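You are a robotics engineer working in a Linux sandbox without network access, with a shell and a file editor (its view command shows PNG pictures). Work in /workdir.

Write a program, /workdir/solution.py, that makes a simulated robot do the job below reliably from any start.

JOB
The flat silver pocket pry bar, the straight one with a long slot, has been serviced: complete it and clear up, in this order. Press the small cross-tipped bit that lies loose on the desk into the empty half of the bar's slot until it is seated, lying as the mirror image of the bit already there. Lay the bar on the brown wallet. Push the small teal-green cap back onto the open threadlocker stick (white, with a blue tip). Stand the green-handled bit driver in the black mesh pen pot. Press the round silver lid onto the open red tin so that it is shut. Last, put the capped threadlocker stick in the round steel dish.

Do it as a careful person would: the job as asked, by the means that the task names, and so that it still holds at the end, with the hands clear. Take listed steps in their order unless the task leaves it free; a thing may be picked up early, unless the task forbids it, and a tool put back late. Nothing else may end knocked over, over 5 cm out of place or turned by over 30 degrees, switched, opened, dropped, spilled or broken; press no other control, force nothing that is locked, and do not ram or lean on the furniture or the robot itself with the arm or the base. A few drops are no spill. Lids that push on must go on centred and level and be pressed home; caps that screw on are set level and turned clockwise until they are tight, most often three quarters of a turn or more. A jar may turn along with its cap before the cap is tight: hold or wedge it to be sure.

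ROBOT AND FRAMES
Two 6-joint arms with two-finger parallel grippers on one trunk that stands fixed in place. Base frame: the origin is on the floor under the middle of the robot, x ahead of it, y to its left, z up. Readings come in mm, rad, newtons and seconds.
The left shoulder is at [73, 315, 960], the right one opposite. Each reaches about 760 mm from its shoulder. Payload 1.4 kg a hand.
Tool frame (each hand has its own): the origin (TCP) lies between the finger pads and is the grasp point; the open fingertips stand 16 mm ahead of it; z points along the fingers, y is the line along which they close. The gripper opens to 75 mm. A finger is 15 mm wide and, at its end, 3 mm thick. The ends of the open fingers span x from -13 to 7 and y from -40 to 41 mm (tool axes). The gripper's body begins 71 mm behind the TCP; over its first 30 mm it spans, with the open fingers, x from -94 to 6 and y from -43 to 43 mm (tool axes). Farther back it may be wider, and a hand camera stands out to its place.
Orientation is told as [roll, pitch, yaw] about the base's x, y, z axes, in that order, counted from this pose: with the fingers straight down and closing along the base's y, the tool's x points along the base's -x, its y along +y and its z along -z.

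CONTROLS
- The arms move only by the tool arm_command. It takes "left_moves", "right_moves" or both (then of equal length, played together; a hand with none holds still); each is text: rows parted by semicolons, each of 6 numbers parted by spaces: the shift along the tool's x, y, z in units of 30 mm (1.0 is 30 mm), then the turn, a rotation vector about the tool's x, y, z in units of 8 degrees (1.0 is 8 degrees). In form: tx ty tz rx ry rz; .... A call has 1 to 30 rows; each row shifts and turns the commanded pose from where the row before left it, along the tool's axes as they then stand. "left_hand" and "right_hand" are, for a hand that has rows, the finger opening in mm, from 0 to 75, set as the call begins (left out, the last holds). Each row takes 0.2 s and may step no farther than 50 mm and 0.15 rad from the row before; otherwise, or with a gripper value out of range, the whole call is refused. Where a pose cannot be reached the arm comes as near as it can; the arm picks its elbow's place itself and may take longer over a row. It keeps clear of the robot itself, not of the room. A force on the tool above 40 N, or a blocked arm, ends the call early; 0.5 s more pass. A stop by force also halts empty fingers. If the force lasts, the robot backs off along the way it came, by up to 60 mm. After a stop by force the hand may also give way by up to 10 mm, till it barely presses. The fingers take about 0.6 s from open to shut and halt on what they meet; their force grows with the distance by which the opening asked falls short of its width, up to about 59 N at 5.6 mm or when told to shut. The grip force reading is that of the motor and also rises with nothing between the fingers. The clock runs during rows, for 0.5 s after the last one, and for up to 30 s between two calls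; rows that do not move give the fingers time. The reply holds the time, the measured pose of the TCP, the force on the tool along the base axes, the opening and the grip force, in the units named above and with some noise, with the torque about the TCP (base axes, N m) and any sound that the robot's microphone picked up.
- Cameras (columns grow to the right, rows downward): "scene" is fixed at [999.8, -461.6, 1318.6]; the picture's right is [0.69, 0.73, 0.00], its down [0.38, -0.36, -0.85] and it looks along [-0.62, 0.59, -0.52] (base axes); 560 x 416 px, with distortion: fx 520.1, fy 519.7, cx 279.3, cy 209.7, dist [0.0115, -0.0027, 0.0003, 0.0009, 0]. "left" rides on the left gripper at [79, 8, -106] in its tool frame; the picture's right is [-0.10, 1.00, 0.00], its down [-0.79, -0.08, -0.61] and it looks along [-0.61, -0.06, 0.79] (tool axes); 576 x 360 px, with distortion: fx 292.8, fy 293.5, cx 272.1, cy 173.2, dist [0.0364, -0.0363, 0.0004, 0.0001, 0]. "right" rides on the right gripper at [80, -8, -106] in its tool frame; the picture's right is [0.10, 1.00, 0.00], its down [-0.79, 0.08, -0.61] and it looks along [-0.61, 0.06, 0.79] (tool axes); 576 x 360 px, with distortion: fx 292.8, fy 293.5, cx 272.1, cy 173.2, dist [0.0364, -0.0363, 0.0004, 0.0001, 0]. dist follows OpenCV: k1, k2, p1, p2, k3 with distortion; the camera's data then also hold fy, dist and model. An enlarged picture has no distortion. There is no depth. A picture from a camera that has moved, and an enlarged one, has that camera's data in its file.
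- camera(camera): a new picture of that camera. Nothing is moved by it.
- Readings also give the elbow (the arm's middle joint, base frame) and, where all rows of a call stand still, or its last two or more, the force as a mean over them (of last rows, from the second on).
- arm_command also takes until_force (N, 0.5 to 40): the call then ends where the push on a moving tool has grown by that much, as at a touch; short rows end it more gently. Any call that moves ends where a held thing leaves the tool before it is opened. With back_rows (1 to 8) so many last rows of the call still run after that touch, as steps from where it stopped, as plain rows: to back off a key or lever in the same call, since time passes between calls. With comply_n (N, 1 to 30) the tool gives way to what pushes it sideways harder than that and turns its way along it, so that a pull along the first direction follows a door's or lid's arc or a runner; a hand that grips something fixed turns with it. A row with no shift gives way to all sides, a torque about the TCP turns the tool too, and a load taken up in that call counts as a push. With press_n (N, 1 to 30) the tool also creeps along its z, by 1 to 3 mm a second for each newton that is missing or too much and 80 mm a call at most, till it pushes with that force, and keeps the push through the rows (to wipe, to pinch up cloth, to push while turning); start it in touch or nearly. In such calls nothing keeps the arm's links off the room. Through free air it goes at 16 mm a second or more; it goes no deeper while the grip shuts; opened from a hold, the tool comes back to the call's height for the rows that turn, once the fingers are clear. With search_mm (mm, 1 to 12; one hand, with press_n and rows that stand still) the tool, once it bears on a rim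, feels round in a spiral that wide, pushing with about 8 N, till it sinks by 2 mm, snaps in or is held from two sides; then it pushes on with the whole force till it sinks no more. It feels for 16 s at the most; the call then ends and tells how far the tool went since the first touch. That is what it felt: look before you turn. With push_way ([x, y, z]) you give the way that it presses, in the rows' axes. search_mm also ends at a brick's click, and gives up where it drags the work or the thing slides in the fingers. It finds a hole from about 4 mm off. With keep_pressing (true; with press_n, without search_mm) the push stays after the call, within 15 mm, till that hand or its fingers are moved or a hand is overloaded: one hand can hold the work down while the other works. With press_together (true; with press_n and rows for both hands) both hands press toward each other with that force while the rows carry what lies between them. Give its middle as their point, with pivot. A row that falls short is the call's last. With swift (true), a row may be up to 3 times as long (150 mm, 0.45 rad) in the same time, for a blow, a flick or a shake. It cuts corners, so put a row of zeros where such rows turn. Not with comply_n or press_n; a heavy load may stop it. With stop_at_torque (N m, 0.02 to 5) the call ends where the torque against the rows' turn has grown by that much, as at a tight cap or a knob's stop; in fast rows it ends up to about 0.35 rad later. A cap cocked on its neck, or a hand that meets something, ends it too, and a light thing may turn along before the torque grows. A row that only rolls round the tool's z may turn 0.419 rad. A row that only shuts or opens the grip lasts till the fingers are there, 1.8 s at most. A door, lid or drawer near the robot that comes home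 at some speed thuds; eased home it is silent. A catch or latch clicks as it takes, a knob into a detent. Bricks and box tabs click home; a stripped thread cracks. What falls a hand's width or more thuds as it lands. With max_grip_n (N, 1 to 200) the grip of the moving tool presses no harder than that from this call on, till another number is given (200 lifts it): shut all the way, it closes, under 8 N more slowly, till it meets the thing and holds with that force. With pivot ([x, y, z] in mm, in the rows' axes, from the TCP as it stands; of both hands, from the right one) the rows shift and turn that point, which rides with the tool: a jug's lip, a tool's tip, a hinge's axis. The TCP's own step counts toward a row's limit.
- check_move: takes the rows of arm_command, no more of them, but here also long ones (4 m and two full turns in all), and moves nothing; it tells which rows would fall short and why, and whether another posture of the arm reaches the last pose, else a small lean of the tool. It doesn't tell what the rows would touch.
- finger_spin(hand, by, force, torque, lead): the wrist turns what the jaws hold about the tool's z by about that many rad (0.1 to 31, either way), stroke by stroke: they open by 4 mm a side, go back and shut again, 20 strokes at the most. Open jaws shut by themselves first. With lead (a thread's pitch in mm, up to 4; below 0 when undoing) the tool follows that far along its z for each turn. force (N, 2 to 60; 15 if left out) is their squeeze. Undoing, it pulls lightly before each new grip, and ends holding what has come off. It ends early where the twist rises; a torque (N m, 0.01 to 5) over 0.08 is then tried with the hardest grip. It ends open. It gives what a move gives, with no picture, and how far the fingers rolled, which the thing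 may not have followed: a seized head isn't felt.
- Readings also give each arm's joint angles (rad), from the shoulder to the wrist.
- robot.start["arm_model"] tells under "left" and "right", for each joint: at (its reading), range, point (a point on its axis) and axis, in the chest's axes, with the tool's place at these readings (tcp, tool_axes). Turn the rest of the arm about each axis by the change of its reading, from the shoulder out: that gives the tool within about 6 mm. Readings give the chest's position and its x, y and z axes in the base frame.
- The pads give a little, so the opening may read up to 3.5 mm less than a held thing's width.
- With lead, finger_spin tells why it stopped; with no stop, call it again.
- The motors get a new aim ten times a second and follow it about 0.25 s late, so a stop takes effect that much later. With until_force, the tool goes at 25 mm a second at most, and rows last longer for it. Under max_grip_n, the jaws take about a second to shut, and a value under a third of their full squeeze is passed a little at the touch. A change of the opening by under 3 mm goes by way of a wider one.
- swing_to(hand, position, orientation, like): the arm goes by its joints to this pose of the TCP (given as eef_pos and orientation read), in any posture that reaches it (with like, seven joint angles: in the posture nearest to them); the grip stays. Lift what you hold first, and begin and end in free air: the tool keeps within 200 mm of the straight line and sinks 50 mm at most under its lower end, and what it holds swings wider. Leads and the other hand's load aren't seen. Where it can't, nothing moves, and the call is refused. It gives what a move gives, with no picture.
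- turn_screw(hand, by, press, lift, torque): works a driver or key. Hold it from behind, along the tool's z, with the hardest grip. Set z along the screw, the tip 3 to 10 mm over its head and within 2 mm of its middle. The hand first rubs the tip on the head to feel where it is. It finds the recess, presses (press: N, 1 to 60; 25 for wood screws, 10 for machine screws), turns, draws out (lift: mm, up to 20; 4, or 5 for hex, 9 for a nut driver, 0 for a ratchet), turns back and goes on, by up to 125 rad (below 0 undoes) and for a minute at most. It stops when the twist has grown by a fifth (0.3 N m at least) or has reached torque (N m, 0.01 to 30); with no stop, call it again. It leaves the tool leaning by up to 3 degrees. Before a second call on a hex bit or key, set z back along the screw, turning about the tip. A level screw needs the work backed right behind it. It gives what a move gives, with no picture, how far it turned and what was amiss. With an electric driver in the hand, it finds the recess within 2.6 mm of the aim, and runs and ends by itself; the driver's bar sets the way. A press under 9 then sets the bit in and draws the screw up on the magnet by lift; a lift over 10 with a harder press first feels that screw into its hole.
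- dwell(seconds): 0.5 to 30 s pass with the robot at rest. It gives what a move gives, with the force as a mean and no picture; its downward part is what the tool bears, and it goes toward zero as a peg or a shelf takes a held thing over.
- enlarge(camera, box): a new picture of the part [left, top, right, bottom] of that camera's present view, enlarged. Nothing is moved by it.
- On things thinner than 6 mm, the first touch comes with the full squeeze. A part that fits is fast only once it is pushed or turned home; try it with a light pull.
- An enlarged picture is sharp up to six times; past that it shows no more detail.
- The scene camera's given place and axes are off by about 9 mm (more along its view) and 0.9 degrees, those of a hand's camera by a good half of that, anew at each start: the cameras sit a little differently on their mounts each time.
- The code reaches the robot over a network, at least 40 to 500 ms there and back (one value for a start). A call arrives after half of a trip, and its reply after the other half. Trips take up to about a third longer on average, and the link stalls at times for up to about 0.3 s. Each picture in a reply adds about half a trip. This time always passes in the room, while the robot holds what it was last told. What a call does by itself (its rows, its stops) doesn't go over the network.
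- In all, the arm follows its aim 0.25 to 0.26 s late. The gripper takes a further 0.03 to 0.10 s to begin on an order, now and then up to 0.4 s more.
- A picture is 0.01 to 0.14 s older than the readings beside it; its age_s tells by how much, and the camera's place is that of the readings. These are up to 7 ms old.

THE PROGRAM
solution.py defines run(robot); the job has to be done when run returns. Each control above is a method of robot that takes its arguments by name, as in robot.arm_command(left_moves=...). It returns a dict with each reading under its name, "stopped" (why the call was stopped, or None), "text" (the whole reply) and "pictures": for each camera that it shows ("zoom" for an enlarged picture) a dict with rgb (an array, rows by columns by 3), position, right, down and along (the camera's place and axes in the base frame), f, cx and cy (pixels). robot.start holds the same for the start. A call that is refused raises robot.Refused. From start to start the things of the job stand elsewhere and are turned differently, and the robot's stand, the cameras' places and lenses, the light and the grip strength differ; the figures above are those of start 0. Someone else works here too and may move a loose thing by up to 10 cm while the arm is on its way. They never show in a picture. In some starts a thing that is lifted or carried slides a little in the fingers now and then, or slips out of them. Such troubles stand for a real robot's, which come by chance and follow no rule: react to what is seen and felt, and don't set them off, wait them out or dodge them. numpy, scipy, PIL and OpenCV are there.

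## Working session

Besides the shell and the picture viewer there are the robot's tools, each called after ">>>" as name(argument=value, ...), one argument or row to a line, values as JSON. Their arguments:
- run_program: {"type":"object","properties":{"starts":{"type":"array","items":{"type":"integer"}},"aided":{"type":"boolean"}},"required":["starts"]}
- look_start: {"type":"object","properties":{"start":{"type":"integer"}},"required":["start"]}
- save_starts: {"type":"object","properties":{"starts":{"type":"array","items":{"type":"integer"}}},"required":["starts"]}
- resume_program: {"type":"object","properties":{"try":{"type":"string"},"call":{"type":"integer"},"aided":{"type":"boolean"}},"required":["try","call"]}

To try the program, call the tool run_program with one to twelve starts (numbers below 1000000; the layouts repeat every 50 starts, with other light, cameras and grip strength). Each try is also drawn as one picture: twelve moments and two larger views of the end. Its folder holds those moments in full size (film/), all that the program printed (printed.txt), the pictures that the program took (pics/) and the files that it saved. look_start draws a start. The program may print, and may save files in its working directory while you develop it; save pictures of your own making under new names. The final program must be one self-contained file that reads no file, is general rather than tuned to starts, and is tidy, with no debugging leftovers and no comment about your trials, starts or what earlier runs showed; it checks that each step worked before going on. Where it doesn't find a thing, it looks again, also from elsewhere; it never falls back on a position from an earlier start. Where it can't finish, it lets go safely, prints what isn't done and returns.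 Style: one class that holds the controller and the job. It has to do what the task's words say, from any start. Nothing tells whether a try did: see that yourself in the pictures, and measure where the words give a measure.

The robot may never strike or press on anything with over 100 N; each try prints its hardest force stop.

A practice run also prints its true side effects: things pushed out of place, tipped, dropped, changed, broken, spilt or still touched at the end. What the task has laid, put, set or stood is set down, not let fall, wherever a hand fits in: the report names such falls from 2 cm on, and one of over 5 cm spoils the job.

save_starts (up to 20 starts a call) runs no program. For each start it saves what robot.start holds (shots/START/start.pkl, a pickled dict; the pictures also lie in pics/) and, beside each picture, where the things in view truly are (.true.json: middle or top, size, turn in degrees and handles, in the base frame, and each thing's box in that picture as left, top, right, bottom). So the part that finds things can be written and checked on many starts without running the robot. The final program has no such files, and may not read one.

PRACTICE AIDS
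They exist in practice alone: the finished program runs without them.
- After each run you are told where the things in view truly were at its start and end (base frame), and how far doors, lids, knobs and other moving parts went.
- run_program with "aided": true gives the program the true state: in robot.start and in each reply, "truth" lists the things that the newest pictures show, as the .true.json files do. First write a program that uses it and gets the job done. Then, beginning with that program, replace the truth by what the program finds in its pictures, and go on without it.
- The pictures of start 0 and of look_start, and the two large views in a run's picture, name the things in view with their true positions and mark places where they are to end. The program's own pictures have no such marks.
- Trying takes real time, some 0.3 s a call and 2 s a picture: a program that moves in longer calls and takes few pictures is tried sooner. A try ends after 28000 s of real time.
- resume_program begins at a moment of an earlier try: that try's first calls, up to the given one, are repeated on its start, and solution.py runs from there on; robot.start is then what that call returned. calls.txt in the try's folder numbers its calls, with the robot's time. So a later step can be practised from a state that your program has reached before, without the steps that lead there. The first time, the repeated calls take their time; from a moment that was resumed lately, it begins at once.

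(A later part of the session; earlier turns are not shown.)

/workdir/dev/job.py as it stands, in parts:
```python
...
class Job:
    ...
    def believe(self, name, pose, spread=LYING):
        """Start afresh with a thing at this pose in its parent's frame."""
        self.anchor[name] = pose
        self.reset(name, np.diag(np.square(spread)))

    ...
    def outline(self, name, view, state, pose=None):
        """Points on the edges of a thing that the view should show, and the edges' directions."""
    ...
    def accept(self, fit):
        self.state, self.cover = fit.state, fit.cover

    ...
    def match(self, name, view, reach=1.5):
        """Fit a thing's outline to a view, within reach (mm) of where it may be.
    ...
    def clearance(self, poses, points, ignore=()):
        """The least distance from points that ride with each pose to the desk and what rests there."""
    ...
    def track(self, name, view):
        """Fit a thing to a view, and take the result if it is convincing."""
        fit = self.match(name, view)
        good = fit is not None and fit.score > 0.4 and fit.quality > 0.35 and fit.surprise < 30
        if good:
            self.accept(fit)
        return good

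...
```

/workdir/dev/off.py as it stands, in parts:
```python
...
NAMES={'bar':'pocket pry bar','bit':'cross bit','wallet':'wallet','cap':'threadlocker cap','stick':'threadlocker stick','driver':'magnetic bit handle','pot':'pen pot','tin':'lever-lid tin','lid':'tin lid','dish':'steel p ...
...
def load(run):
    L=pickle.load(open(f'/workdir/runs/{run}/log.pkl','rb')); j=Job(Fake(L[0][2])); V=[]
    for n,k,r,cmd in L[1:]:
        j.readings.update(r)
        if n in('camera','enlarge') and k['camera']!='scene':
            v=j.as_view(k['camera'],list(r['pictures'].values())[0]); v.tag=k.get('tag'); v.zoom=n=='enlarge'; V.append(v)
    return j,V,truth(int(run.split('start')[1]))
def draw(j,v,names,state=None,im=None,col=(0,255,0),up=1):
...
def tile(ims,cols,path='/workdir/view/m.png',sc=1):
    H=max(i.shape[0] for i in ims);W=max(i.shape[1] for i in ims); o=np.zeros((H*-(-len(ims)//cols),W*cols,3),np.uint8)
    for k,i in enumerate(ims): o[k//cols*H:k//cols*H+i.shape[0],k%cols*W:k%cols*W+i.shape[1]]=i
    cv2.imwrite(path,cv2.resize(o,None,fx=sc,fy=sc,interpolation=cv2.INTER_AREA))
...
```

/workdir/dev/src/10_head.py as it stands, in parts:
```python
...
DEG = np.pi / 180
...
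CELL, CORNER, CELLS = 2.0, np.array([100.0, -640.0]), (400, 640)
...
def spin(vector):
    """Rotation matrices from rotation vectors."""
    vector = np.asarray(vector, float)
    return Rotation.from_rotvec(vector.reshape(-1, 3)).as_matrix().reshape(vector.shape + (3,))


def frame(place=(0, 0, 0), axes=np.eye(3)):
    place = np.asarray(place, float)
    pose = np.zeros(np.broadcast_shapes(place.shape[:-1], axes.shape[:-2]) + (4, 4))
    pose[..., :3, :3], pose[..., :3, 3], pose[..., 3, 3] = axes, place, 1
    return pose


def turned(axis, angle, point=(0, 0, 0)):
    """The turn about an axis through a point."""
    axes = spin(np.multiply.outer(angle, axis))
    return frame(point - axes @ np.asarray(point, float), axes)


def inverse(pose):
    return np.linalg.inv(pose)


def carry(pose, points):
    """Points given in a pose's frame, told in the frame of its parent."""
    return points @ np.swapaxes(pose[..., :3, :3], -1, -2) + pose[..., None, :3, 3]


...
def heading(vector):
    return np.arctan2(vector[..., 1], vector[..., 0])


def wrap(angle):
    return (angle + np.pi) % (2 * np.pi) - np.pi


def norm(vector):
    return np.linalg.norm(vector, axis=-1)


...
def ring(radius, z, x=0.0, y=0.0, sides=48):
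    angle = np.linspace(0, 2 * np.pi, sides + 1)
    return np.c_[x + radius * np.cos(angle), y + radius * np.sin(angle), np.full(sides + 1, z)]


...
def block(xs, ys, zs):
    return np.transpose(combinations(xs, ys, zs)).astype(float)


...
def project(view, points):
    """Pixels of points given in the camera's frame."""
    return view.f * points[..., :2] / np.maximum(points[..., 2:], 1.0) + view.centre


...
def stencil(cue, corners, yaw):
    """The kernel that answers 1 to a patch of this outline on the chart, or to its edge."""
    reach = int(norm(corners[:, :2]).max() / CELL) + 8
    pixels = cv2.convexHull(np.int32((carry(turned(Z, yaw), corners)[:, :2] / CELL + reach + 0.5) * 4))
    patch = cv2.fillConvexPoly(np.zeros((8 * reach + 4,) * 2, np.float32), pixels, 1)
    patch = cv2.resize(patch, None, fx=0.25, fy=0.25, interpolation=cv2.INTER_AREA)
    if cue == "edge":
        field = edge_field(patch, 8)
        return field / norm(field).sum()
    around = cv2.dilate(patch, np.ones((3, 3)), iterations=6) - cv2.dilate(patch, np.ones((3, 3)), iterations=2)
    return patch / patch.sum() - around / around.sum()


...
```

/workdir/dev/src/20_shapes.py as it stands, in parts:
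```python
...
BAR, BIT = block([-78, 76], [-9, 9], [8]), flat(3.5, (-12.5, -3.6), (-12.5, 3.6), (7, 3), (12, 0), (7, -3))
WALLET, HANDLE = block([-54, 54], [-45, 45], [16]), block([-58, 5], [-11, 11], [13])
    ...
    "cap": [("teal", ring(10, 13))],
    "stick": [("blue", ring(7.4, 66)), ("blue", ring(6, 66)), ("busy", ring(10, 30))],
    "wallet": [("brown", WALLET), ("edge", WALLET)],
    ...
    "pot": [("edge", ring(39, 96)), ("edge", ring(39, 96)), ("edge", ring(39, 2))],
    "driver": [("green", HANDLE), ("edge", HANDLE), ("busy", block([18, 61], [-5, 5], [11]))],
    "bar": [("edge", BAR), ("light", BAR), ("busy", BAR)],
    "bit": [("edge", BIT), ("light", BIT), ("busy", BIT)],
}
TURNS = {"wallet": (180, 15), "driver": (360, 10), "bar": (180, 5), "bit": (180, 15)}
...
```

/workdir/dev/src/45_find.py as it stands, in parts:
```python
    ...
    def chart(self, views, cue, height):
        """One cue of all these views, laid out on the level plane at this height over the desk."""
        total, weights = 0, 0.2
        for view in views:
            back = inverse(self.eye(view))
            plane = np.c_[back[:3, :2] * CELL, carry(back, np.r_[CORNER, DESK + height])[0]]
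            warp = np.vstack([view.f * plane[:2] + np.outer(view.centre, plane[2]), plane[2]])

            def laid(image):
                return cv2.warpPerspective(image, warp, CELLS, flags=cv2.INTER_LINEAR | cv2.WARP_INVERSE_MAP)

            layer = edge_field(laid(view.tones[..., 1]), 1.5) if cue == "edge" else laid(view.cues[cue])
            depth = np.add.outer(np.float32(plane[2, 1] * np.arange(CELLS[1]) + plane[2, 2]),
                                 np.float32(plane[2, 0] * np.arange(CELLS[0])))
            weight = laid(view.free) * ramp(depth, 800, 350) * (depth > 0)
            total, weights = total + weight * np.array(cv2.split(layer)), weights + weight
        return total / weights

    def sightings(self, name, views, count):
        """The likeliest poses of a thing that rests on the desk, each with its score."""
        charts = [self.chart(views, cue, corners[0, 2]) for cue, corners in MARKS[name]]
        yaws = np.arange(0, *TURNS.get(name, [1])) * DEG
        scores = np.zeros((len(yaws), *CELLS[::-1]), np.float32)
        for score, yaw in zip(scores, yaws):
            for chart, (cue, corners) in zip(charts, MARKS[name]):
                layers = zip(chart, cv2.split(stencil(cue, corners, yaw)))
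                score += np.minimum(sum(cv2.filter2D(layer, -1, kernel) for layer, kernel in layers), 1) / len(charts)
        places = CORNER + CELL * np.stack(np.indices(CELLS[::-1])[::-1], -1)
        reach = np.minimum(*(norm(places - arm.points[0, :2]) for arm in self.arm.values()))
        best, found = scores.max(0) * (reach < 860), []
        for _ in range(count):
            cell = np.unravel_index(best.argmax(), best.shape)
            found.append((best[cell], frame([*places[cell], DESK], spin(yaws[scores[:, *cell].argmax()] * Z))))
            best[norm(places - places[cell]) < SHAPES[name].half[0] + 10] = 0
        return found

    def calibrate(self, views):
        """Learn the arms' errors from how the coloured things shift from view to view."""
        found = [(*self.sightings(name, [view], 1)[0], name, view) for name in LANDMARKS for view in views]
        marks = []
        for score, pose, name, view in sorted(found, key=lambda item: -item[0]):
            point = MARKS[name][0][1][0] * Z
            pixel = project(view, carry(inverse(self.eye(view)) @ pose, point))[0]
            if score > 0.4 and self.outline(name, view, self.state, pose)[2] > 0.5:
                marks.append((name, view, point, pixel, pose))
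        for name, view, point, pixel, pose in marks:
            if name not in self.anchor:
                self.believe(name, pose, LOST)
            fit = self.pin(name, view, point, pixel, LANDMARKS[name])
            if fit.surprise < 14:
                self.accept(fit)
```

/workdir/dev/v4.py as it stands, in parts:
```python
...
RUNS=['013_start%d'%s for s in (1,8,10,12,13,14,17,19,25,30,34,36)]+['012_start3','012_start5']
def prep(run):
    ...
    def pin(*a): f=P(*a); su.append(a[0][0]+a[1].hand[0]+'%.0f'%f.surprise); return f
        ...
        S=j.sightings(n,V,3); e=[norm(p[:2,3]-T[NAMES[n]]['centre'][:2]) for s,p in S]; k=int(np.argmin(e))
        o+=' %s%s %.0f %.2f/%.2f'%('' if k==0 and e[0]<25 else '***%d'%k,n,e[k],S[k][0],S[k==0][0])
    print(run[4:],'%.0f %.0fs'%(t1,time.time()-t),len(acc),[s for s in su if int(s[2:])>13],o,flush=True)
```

```bash
cd /workdir && python - <<'E'
p='dev/src/10_head.py'; s=open(p).read()
s=s.replace('''    return patch / patch.sum() - around / around.sum()
''','''    return patch / patch.sum() - (2.5 if cue == "busy" else 1) * around / around.sum()


def correlate(image, kernel):
    return cv2.matchTemplate(np.pad(image, len(kernel) // 2), kernel, cv2.TM_CCORR)
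''')
open(p,'w').write(s)
p='dev/src/45_find.py'; s=open(p).read()
s=s.replace('''                layers = zip(chart, cv2.split(stencil(cue, corners, yaw)))
                score += np.minimum(sum(cv2.filter2D(layer, -1, kernel) for layer, kernel in layers), 1) / len(charts)
''','''                answer = sum(map(correlate, chart, cv2.split(stencil(cue, corners, yaw))))
                score += np.minimum(answer, 0.8) / len(charts)
''')
open(p,'w').write(s)
p='dev/src/20_shapes.py'; s=open(p).read()
s=s.replace('''("blue", ring(6, 66)), ("busy", ring(10, 30))]''','''("blue", ring(6, 66)), ("light", ring(9, 30))]''')
s=s.replace('''("edge", HANDLE), ("busy", block([18, 61], [-5, 5], [11]))]''','''("edge", HANDLE), ("edge", block([15, 61], [-4, 4], [11]))]''')
s=s.replace('''("light", BAR), ("busy", BAR)]''','''("light", BAR), ("busy", BAR * [1.03, 1.3, 1])]''')
s=s.replace('''("light", BIT), ("busy", BIT)]''','''("light", BIT), ("busy", BIT * [1.2, 1.5, 1])]''')
open(p,'w').write(s)
p='dev/v4.py'; s=open(p).read()
s=s.replace("o+=' %s%s %.0f %.2f/%.2f'%('' if k==0 and e[0]<25 else '***%d'%k,n,e[k],S[k][0],S[k==0][0])","o+=' %s%s %.0f/%.0f'%('' if k==0 and e[0]<35 else '***%d '%k,n[:3],100*S[k][0],100*S[k==0][0])\n        if n in TURNS: o+='(%.0f)'%((heading(S[k][1][:3,0])/DEG-T[NAMES[n]]['yaw']+TURNS[n][0]/2)%TURNS[n][0]-TURNS[n][0]/2)")
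open(p,'w').write(s)
E
cd dev && python v4.py
```

```text
start1 3 6s 22 []  cap 74/9 sti 57/27 wal 71/18(0) tin 55/16 dis 67/29 lid 67/37 pot 39/21 dri 61/39(-3) bar 48/30(-3) bit 36/31(0)
start8 2 5s 13 []  cap 72/23 sti 48/25 wal 63/16(-4) tin 48/14 dis 65/25 lid 66/36 pot 29/22 dri 48/29(-1) bar 37/36(-3) ***1 bit 29/30(-45)
start10 3 7s 20 []  cap 74/13 sti 55/27 wal 68/28(5) tin 55/21 dis 70/34 lid 64/41 pot 47/24 dri 59/39(0) bar 50/28(-3) ***2 bit 29/35(0)
start12 4 8s 17 ['cl913']  cap 65/22 sti 62/27 wal 64/22(-6) tin 55/15 dis 73/35 lid 65/39 pot 40/22 dri 49/35(1) bar 54/28(-3) bit 50/38(0)
start13 2 5s 19 []  cap 58/25 sti 66/27 wal 71/18(0) tin 56/15 dis 66/24 lid 67/41 pot 47/21 dri 50/33(1) bar 51/29(-3) bit 36/33(0)
start14 2 5s 18 []  cap 74/28 sti 53/27 wal 69/22(-1) tin 55/19 dis 73/40 lid 66/48 pot 51/22 dri 49/35(3) bar 56/31(-3) ***1 bit 37/42(0)
start17 2 6s 19 []  cap 78/16 sti 53/27 wal 65/22(0) tin 53/18 dis 76/35 lid 65/43 pot 46/23 dri 53/31(-3) bar 50/28(-3) ***2 bit 37/45(0)
start19 3 8s 17 ['cl912']  cap 73/23 sti 61/26 wal 66/16(3) tin 49/17 dis 69/26 lid 63/38 pot 55/22 dri 49/33(-4) bar 45/30(-3) bit 38/32(0)
start25 3 6s 21 []  cap 71/11 sti 71/27 wal 65/19(-5) tin 53/19 dis 72/29 lid 66/44 pot 57/23 dri 51/30(3) bar 50/36(-3) ***0 bit 36/36(60)
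start30 2 5s 19 ['cl508', 'cl629']  cap 74/39 sti 63/27 wal 69/16(0) tin 53/20 dis 72/28 lid 67/43 pot 54/22 dri 46/36(2) bar 50/28(-3) bit 39/34(0)
start34 2 5s 18 []  cap 70/10 sti 61/27 wal 61/22(-7) tin 52/15 dis 70/29 lid 66/37 pot 38/20 dri 52/32(-2) bar 45/38(-3) ***2 bit 33/53(15)
start36 2 5s 17 []  cap 72/11 sti 61/27 wal 63/34(5) tin 56/20 dis 68/32 lid 67/40 pot 47/23 dri 52/34(-6) bar 56/29(-3) bit 45/42(0)
start3 2 5s 20 ['cr425']  cap 72/35 sti 68/27 wal 68/16(-2) tin 49/22 dis 70/21 lid 67/39 pot 38/21 dri 47/34(-6) bar 48/32(-3) ***2 bit 32/34(0)
start5 2 5s 18 []  cap 73/8 sti 61/27 wal 70/30(2) tin 50/17 dis 69/33 lid 56/42 pot 48/19 dri 61/35(1) bar 40/24(-3) ***0 bit 31/30(-15)
```

```bash
cd /workdir && python - <<'E'
p='dev/src/45_find.py'; s=open(p).read()
a=s.index('        best, found = scores'); b=s.index('    def calibrate')
s=s[:a]+'''        best = scores.max(0) * (reach < 860)
        while best.max() > 0.2:
            cell = np.unravel_index(best.argmax(), best.shape)
            pose = frame([*places[cell], DESK], spin(yaws[scores[:, *cell].argmax()] * Z))
            if self.clearance(pose[None], np.zeros((1, 3)), [name, "desk"])[0] > 6:
                yield best[cell], pose
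            best[norm(places - places[cell]) < SHAPES[name].half[0] + 8] = 0

'''+s[b:]
s=s.replace('def sightings(self, name, views, count):','def sightings(self, name, views):').replace('The likeliest poses of a thing that rests on the desk, each with its score.','Poses at which a thing may rest on the desk, each with its score, the likeliest first.')
a=s.index('        found = [(*self.sightings'); 
s=s[:a]+'''        marks = []
        for name in LANDMARKS:
            for view in views:
                score, pose = next(self.sightings(name, [view]), (0, None))
                if score > 0.35 and self.outline(name, view, self.state, pose)[2] > 0.5:
                    point = MARKS[name][0][1][0] * Z
                    pixel = project(view, carry(inverse(self.eye(view)) @ pose, point))[0]
                    marks.append((score, name, view, pose, point, pixel))
        for _, name, view, pose, point, pixel in sorted(marks, key=lambda mark: -mark[0]):
            if name not in self.anchor:
                self.believe(name, pose, LOST)
            fit = self.pin(name, view, point, pixel, LANDMARKS[name])
            if fit.surprise < 14:
                self.accept(fit)

'''
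open(p,'w').write(s)
E
cat > dev/v6.py <<'E'
from v4 import *
from itertools import islice
import os
for run in [RUNS[int(a)] for a in sys.argv[1:]] or RUNS:
    j,V,T=prep(run); t=time.time(); j.calibrate(V); o=''; E=[]; ims=[(255*(v.rgb[:,:,::-1]/255)**.7).astype(np.uint8) for v in V]
    for n in ['cap','stick','wallet','tin','lid','dish','pot','driver','bar','bit']:
        S=list(islice(j.sightings(n,V),4))+[(0,np.eye(4))]; e=[norm(p[:2,3]-T[NAMES[n]]['centre'][:2]) for s,p in S]; k=int(np.argmin(e))
        o+=' %s%s %.0f/%.0f'%('' if k==0 and e[0]<35 else '***%d '%k,n[:3],100*S[k][0],100*S[k==0][0])
        P=S[k][1]
        if n=='bar':
            sc=[]
            for f in (0,np.pi):
                j.believe(n,P@turned(Z,f)); F=[j.match(n,v) for v in V]; sc.append(np.mean([f.score+f.quality for f in F if f and f.share>.8]))
            P=P@turned(Z,np.pi*np.argmax(sc)); o+='[%.2f %.2f %s]'%(max(sc),min(sc),abs(wrap(heading(P[:3,0])+47*DEG))<1)
        j.believe(n,P)
        if n!='bit': o+=':%d'%sum(j.track(n,v) for v in V)
    E=np.array([j.pose(n)[:2,3]-T[NAMES[n]]['centre'][:2] for n in MARKS])
    print(run[9:],'%.0fs'%(time.time()-t),o,'| off',E.mean(0).round(),norm(E-E.mean(0)).round(),flush=True)
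    tile([draw(j,v,list(MARKS),im=i) for v,i in zip(V,ims)],3,'/workdir/view/f%s.png'%run[9:],.9)
E
cd dev && python v6.py
```

```text
1 8s  cap 75/0:6 sti 59/27:7 wal 70/0:8 tin 54/0:7 lid 67/38:7 dis 71/30:7 pot 51/21:4 dri 63/42:7 bar 50/30[1.14 1.07 True]:6 bit 41/38 | off [-9.  4.] [1. 1. 2. 2. 4. 3. 3. 5. 5. 2.]
8 8s  cap 71/25:6 sti 40/25:5 wal 68/0:8 tin 48/0:6 lid 67/41:7 dis 72/25:7 pot 37/0:4 dri 51/31:6 bar 45/27[1.10 1.03 True]:5 bit 34/29 | off [-2.  7.] [ 5.  3.  6.  5. 11.  5. 10.  8.  9.  6.]
10 9s  cap 74/0:4 sti 56/27:6 wal 69/30:7 tin 57/21:7 lid 65/42:7 dis 76/35:7 pot 56/20:7 dri 57/44:7 bar 52/28[1.15 1.12 True]:6 ***3 bit 31/39 | off [-15.   1.] [2. 1. 2. 2. 4. 3. 3. 3. 5. 3.]
12 11s  cap 65/23:5 sti 63/27:5 wal 64/25:7 tin 53/0:8 lid 63/38:7 dis 72/29:7 pot 48/21:4 dri 53/33:3 bar 53/24[1.20 1.12 True]:5 bit 51/33 | off [-10.   4.] [ 0.  2.  2.  2.  2.  4.  2. 18.  6.  5.]
13 11s  cap 58/25:6 sti 65/27:5 wal 70/0:7 tin 58/0:7 lid 66/40:7 dis 71/24:7 pot 54/21:5 dri 57/34:7 bar 51/27[1.11 1.10 True]:4 bit 51/34 | off [-8.  3.] [0. 4. 3. 2. 9. 3. 8. 2. 5. 5.]
14 10s  cap 75/28:4 sti 55/27:6 wal 71/26:7 tin 54/0:7 lid 66/41:6 dis 75/41:6 pot 53/22:4 dri 51/34:3 bar 55/32[1.09 1.00 True]:5 ***2 bit 35/41 | off [-19.  -0.] [ 3.  2.  5.  4.  4.  3.  2. 11.  5.  4.]
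17 10s  cap 76/0:4 sti 53/27:6 wal 68/22:7 tin 53/0:6 lid 64/43:5 dis 75/32:8 pot 45/24:6 dri 52/33:4 bar 51/29[1.24 1.16 True]:5 ***1 bit 43/44 | off [-0.  7.] [2. 1. 2. 3. 2. 3. 4. 3. 3. 1.]
19 9s  cap 73/22:6 sti 62/23:7 wal 67/0:7 tin 48/0:6 lid 65/42:7 dis 72/25:5 pot 58/21:6 dri 50/33:6 bar 48/26[1.03 0.99 True]:4 bit 43/32 | off [-16.  -5.] [3. 4. 4. 3. 7. 3. 5. 1. 7. 4.]
25 9s  cap 71/0:5 sti 70/27:5 wal 69/0:8 tin 58/0:7 lid 66/40:5 dis 70/31:6 pot 58/25:6 dri 54/33:6 bar 57/34[1.17 1.12 True]:5 bit 50/43 | off [-14.   6.] [4. 3. 3. 3. 5. 4. 5. 2. 5. 4.]
30 9s  cap 73/40:6 sti 64/28:6 wal 69/0:7 tin 55/0:6 lid 67/44:7 dis 69/29:7 pot 59/20:4 dri 48/36:6 bar 52/27[1.12 1.01 True]:6 bit 40/32 | off [-14.   1.] [2. 1. 3. 2. 4. 3. 5. 3. 6. 2.]
34 8s  cap 70/20:6 sti 64/27:6 wal 65/20:7 tin 54/0:7 lid 67/38:7 dis 72/26:6 pot 45/21:6 dri 54/33:6 bar 51/33[1.17 1.09 True]:6 ***1 bit 33/51 | off [ 2. -6.] [3. 3. 1. 3. 3. 3. 4. 2. 8. 3.]
36 9s  cap 73/0:6 sti 56/27:5 wal 66/29:6 tin 57/0:7 lid 66/43:5 dis 75/32:7 pot 55/23:6 dri 51/34:6 bar 57/31[1.14 1.04 True]:3 bit 48/41 | off [ 1. -1.] [2. 3. 5. 3. 4. 3. 5. 4. 8. 2.]
3 12s  cap 73/35:6 sti 71/27:6 wal 68/0:8 tin 48/21:6 lid 68/39:7 dis 72/22:8 pot 51/21:6 dri 47/36:6 bar 55/28[1.15 1.07 True]:5 bit 41/37 | off [-1. -3.] [3. 4. 6. 4. 5. 4. 3. 4. 8. 4.]
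5 11s  cap 71/0:5 sti 59/27:7 wal 72/31:8 tin 51/0:6 lid 59/44:5 dis 72/34:7 pot 54/0:4 dri 59/37:7 bar 52/28[1.03 0.98 True]:5 ***4 bit 0/39 | off [-43. -18.] [ 41.  43.  34.  42.  38.  40.  44.  42.  33. 357.]
```

View /workdir/view/f5.png

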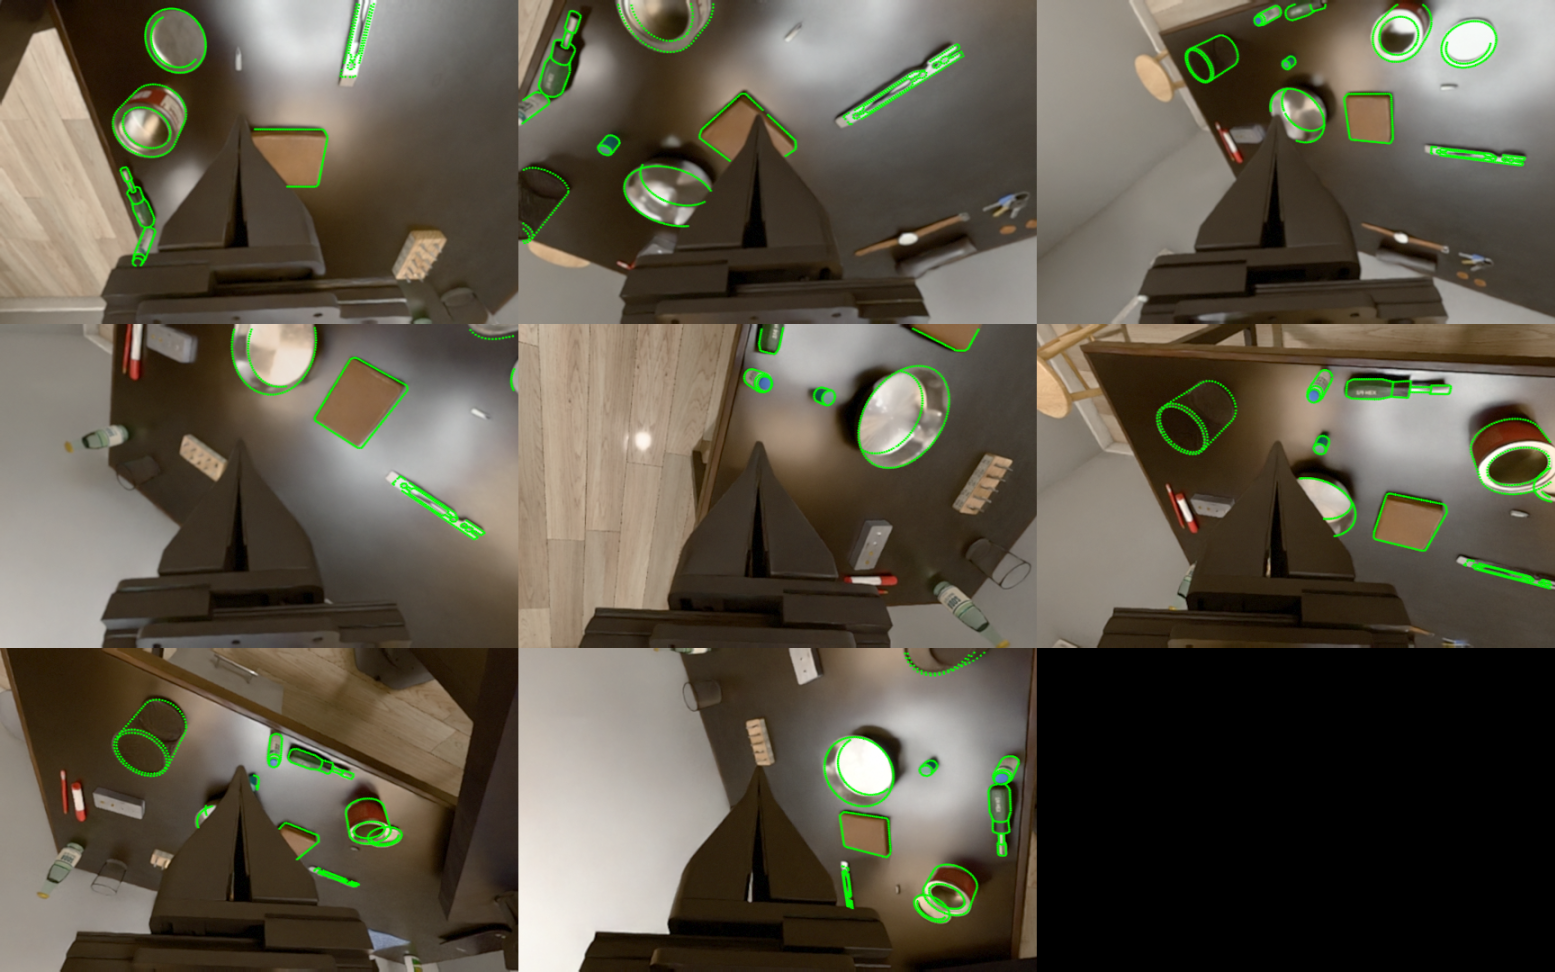

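```bash
cd /workdir
cat > dev/v7.py <<'E'
from v4 import *
from itertools import islice
out={}
for run in RUNS:
    j,V,T=prep(run); j.calibrate(V)
    for n in ['cap','stick','wallet','tin','lid','dish','pot','driver','bar']:
        P=next(j.sightings(n,V))[1]
        if n=='bar' and abs(wrap(heading(P[:3,0])+47*DEG))>1: P=P@turned(Z,np.pi)
        j.believe(n,P); [j.track(n,v) for v in V]
    out[run]=(j.state,j.cover,j.anchor)
pickle.dump(out,open('/workdir/dev/cal.pkl','wb'))
E
cat > dev/v8.py <<'E'
from v4 import *
from itertools import islice
C=pickle.load(open('/workdir/dev/cal.pkl','rb')); rows=[]
for run in RUNS:
    j,V,T=prep(run); j.state,j.cover,j.anchor=C[run]
    off=np.mean([j.pose(n)[:2,3]-T[NAMES[n]]['centre'][:2] for n in('lid','wallet','bar')],0); tr=np.array(T[NAMES['bit']]['centre'][:2])+off
    S=list(islice(j.sightings('bit',V),8)); e=[norm(p[:2,3]-tr) for s,p in S]
    print(run[9:],' '.join(('[%.0f]'%(100*s) if d<10 else '%.0f@%d,%d'%(100*s,*p[:2,3])) for (s,p),d in list(zip(S,e))[:5]))
    a=np.pad(np.clip(j.chart(V,'light',3.5)[0]*100+100,0,255).astype(np.uint8),30); b=np.pad(np.clip(j.chart(V,'busy',3.5)[0]*255,0,255).astype(np.uint8),30)
    col=[]
    for p in [tr]+[p[:2,3] for (s,p),d in zip(S,e) if d>10][:3]:
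        x,y=((p-CORNER)/CELL).astype(int); col.append(np.hstack([a[y:y+60,x:x+60],b[y:y+60,x:x+60]]))
    rows.append(cv2.cvtColor(np.vstack(col+[col[0]*0]*(4-len(col))),cv2.COLOR_GRAY2BGR))
tile(rows,7,sc=1.6)
E
cd dev && python v7.py && python v8.py
```

```text
1 [41] 38@706,560 31@144,-72 31@688,508 31@188,-152
8 [34] 29@148,484 28@334,86 27@746,618 26@846,-464
10 39@892,-192 34@620,576 33@638,626 [31] 30@248,156
12 [51] 33@662,550 31@886,-454 30@144,-66 29@284,122
13 [51] 34@664,556 31@686,610 29@288,120 26@330,160
14 41@632,554 36@884,-262 [35] 34@238,86 32@616,508
17 44@650,576 [44] 40@634,524 37@252,98 30@156,10
19 [43] 31@316,76 29@140,-80 29@892,-466 28@144,22
25 [50] 44@632,566 41@892,-252 36@244,90 36@142,-76
30 [40] 33@678,506 31@142,-66 31@784,384 31@360,122
34 50@156,78 [33] 32@718,548 25@178,-108 24@888,-528
36 [48] 41@646,554 36@630,506 34@160,-84 33@256,90
3 [41] 37@708,608 32@720,-432 32@152,132 32@154,106
5 39@626,618 37@894,-188 31@624,594 30@612,570 [30]
```

View /workdir/view/m.png

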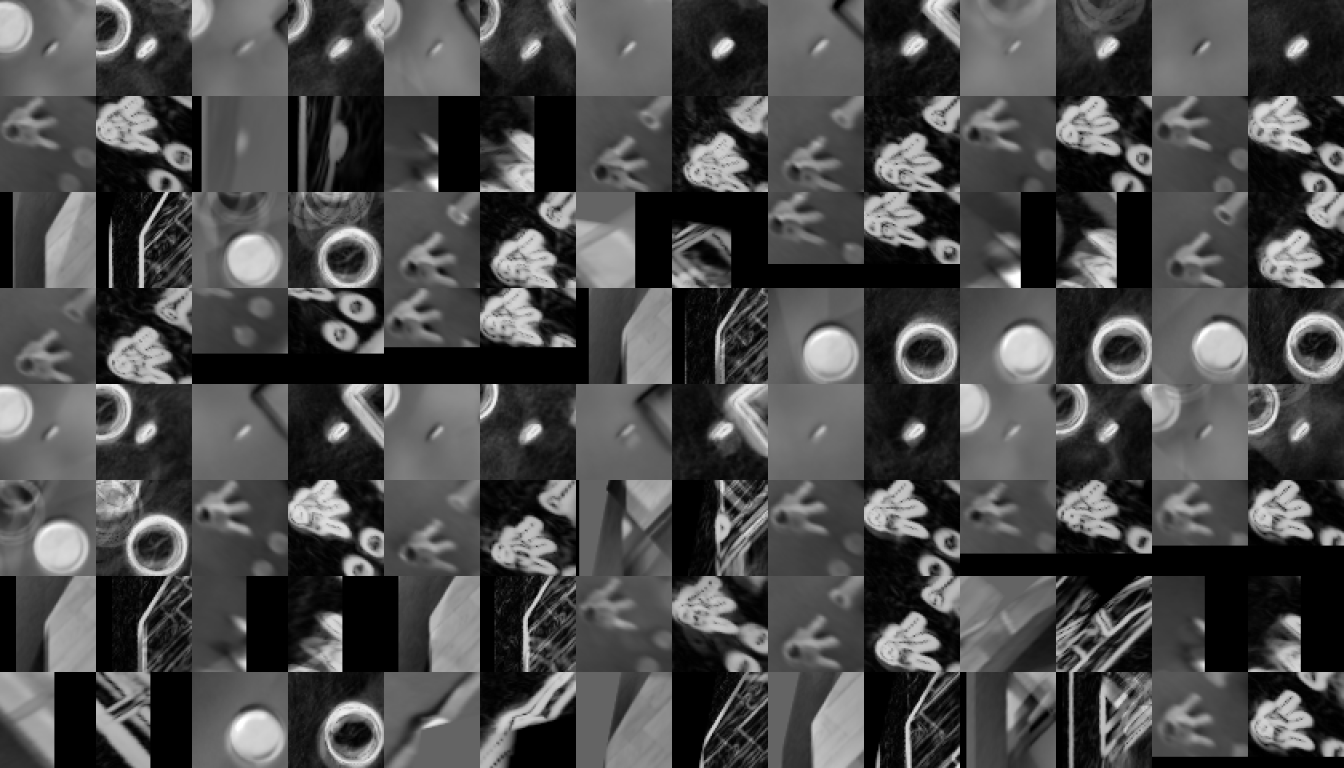

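```bash
cd /workdir && python - <<'E'
p='dev/src/10_head.py'; s=open(p).read()
a=s.index('    around = cv2.dilate(patch'); b=s.index('def correlate')
s=s[:a]+'''    near, far, weight = (3, 8, 4) if cue == "busy" else (2, 6, 1)
    around = np.subtract(*(cv2.dilate(patch, np.ones((3, 3)), iterations=count) for count in (far, near)))
    return patch / patch.sum() - weight * around / around.sum()


'''+s[b:]
s=s.replace("/ CELL) + 8","/ CELL) + 10")
open(p,'w').write(s)
p='dev/src/45_find.py'; s=open(p).read()
s=s.replace('''        return total / weights
''','''        return (total / weights) ** (2 if cue == "busy" else 1)
''')
open(p,'w').write(s)
p='dev/src/20_shapes.py'; s=open(p).read()
s=s.replace('''("busy", BIT * [1.2, 1.5, 1])]''','''("busy", BIT * [1.1, 1.2, 1]), ("busy", BIT * [1.1, 1.2, 1])]''')
open(p,'w').write(s)
E
cd dev && python v8.py
```

```text
1 [51] 26@890,94 25@142,-70 24@706,560 23@142,-48
8 [45] 25@148,484 25@374,128 23@332,84 20@160,40
10 [40] 38@890,-192 30@686,636 24@246,156 22@142,-6
12 [60] 25@144,-68 23@286,118 23@886,-456 22@148,26
13 [58] 24@286,118 24@146,-70 24@332,160
14 [45] 32@884,-262 26@134,-74 26@234,88 25@634,556
17 [53] 29@650,576 28@256,92 26@158,-86 25@300,134
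19 [51] 28@142,20 26@138,-80 25@314,74 22@888,74
25 [54] 42@892,-252 30@138,-64 30@244,88 27@144,-84
30 [51] 30@360,124 25@140,-64 23@140,-38 23@146,-84
34 45@156,78 [34] 21@174,-104
36 [55] 28@160,-86 26@646,556 26@156,-56 26@300,130
3 [49] 26@154,-82 26@720,-432 25@174,-116 25@152,-46
5 [40] 38@894,-188 28@676,630 25@144,-26 23@628,620
```

```bash
cd /workdir && python - <<'E'
import pickle
L=pickle.load(open('/workdir/runs/012_start3/log.pkl','rb'))
for i,(n,k,r,c) in enumerate(L):
    if 'heard' in r.get('text',''): print(i,[a for a in r if 'right' not in a]); print(r['text'][:200]); print([l for l in r['text'].split('\n') if 'heard' in l])
E
cat dev/t8.py; sed -n '/^press/,$p' runs/012_start3/out.txt | head -3; grep -n "press\|SOUND\|rel " runs/012_start3/out.txt | cut -c1-120
```

```text
77 ['stopped', 'text', 'clock', 'left_eef_pos', 'left_orientation', 'left_wrist_force', 'left_torque', 'left_width', 'left_grasp_force', 'left_joint angles', 'left_elbow', "left joints allow a turn about the tool's z of", 'chest position', 'chest axes', 'heard', 'truth', 'pictures']
clock: 143.1
left_eef_pos: [500.4, 316.3, 784.4]
left_orientation: [0.01, 0.024, -0.878]
left_wrist_force: [1.3, 0.4, 5.3]
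left_torque: [-0.01, 0.03, 0.03]
left_width: 0.1
left_grasp_force: 42.4
left_
['heard: snap']
from off import *
import time
j,V,T=load('005_start5'); j.readings.update(pickle.load(open('/workdir/runs/005_start5/log.pkl','rb'))[0][2])
NAMES['capped stick']=NAMES['stick']
for s in range(40):
    T=truth(s); out=[]; j.anchor={}
    for n in NAMES:
        if NAMES[n] in T and n!='capped stick': j.believe(n,true_pose(T,n))
    t=time.time()
    for n in GRIPS:
        if n=='capped stick': j.believe(n,j.pose('stick')); j.forget('stick')
        if n not in j.anchor: continue
        try:
            h,g=j.plan(n); z=g[:3,2]; out.append('%s:%s %.0f'%(n[:3],h[0],np.arccos(-z[2])/DEG))
        except Setback as e: out.append(n[:3]+':NONE')
        j.forget(n)
    print(s,*out,'%.1fs'%(time.time()-t))
78: 59   114 rel [-1.31 -0.39  7.26  0.    0.01 -0.  ]
81: 64   121 rel [ 2.57  0.73  1.64 -0.01  0.03  0.02]
83: 74   139 press 4 -0.30133874575221853
85: 77   143 SOUND ['heard: snap']
86: 78   145 press 12 3.2182931565522495
88: 82   151 press 24 3.8217217307627607
91: 85   154 rel [ 0.47  0.07  0.3  -0.04  0.1  -0.  ]
```

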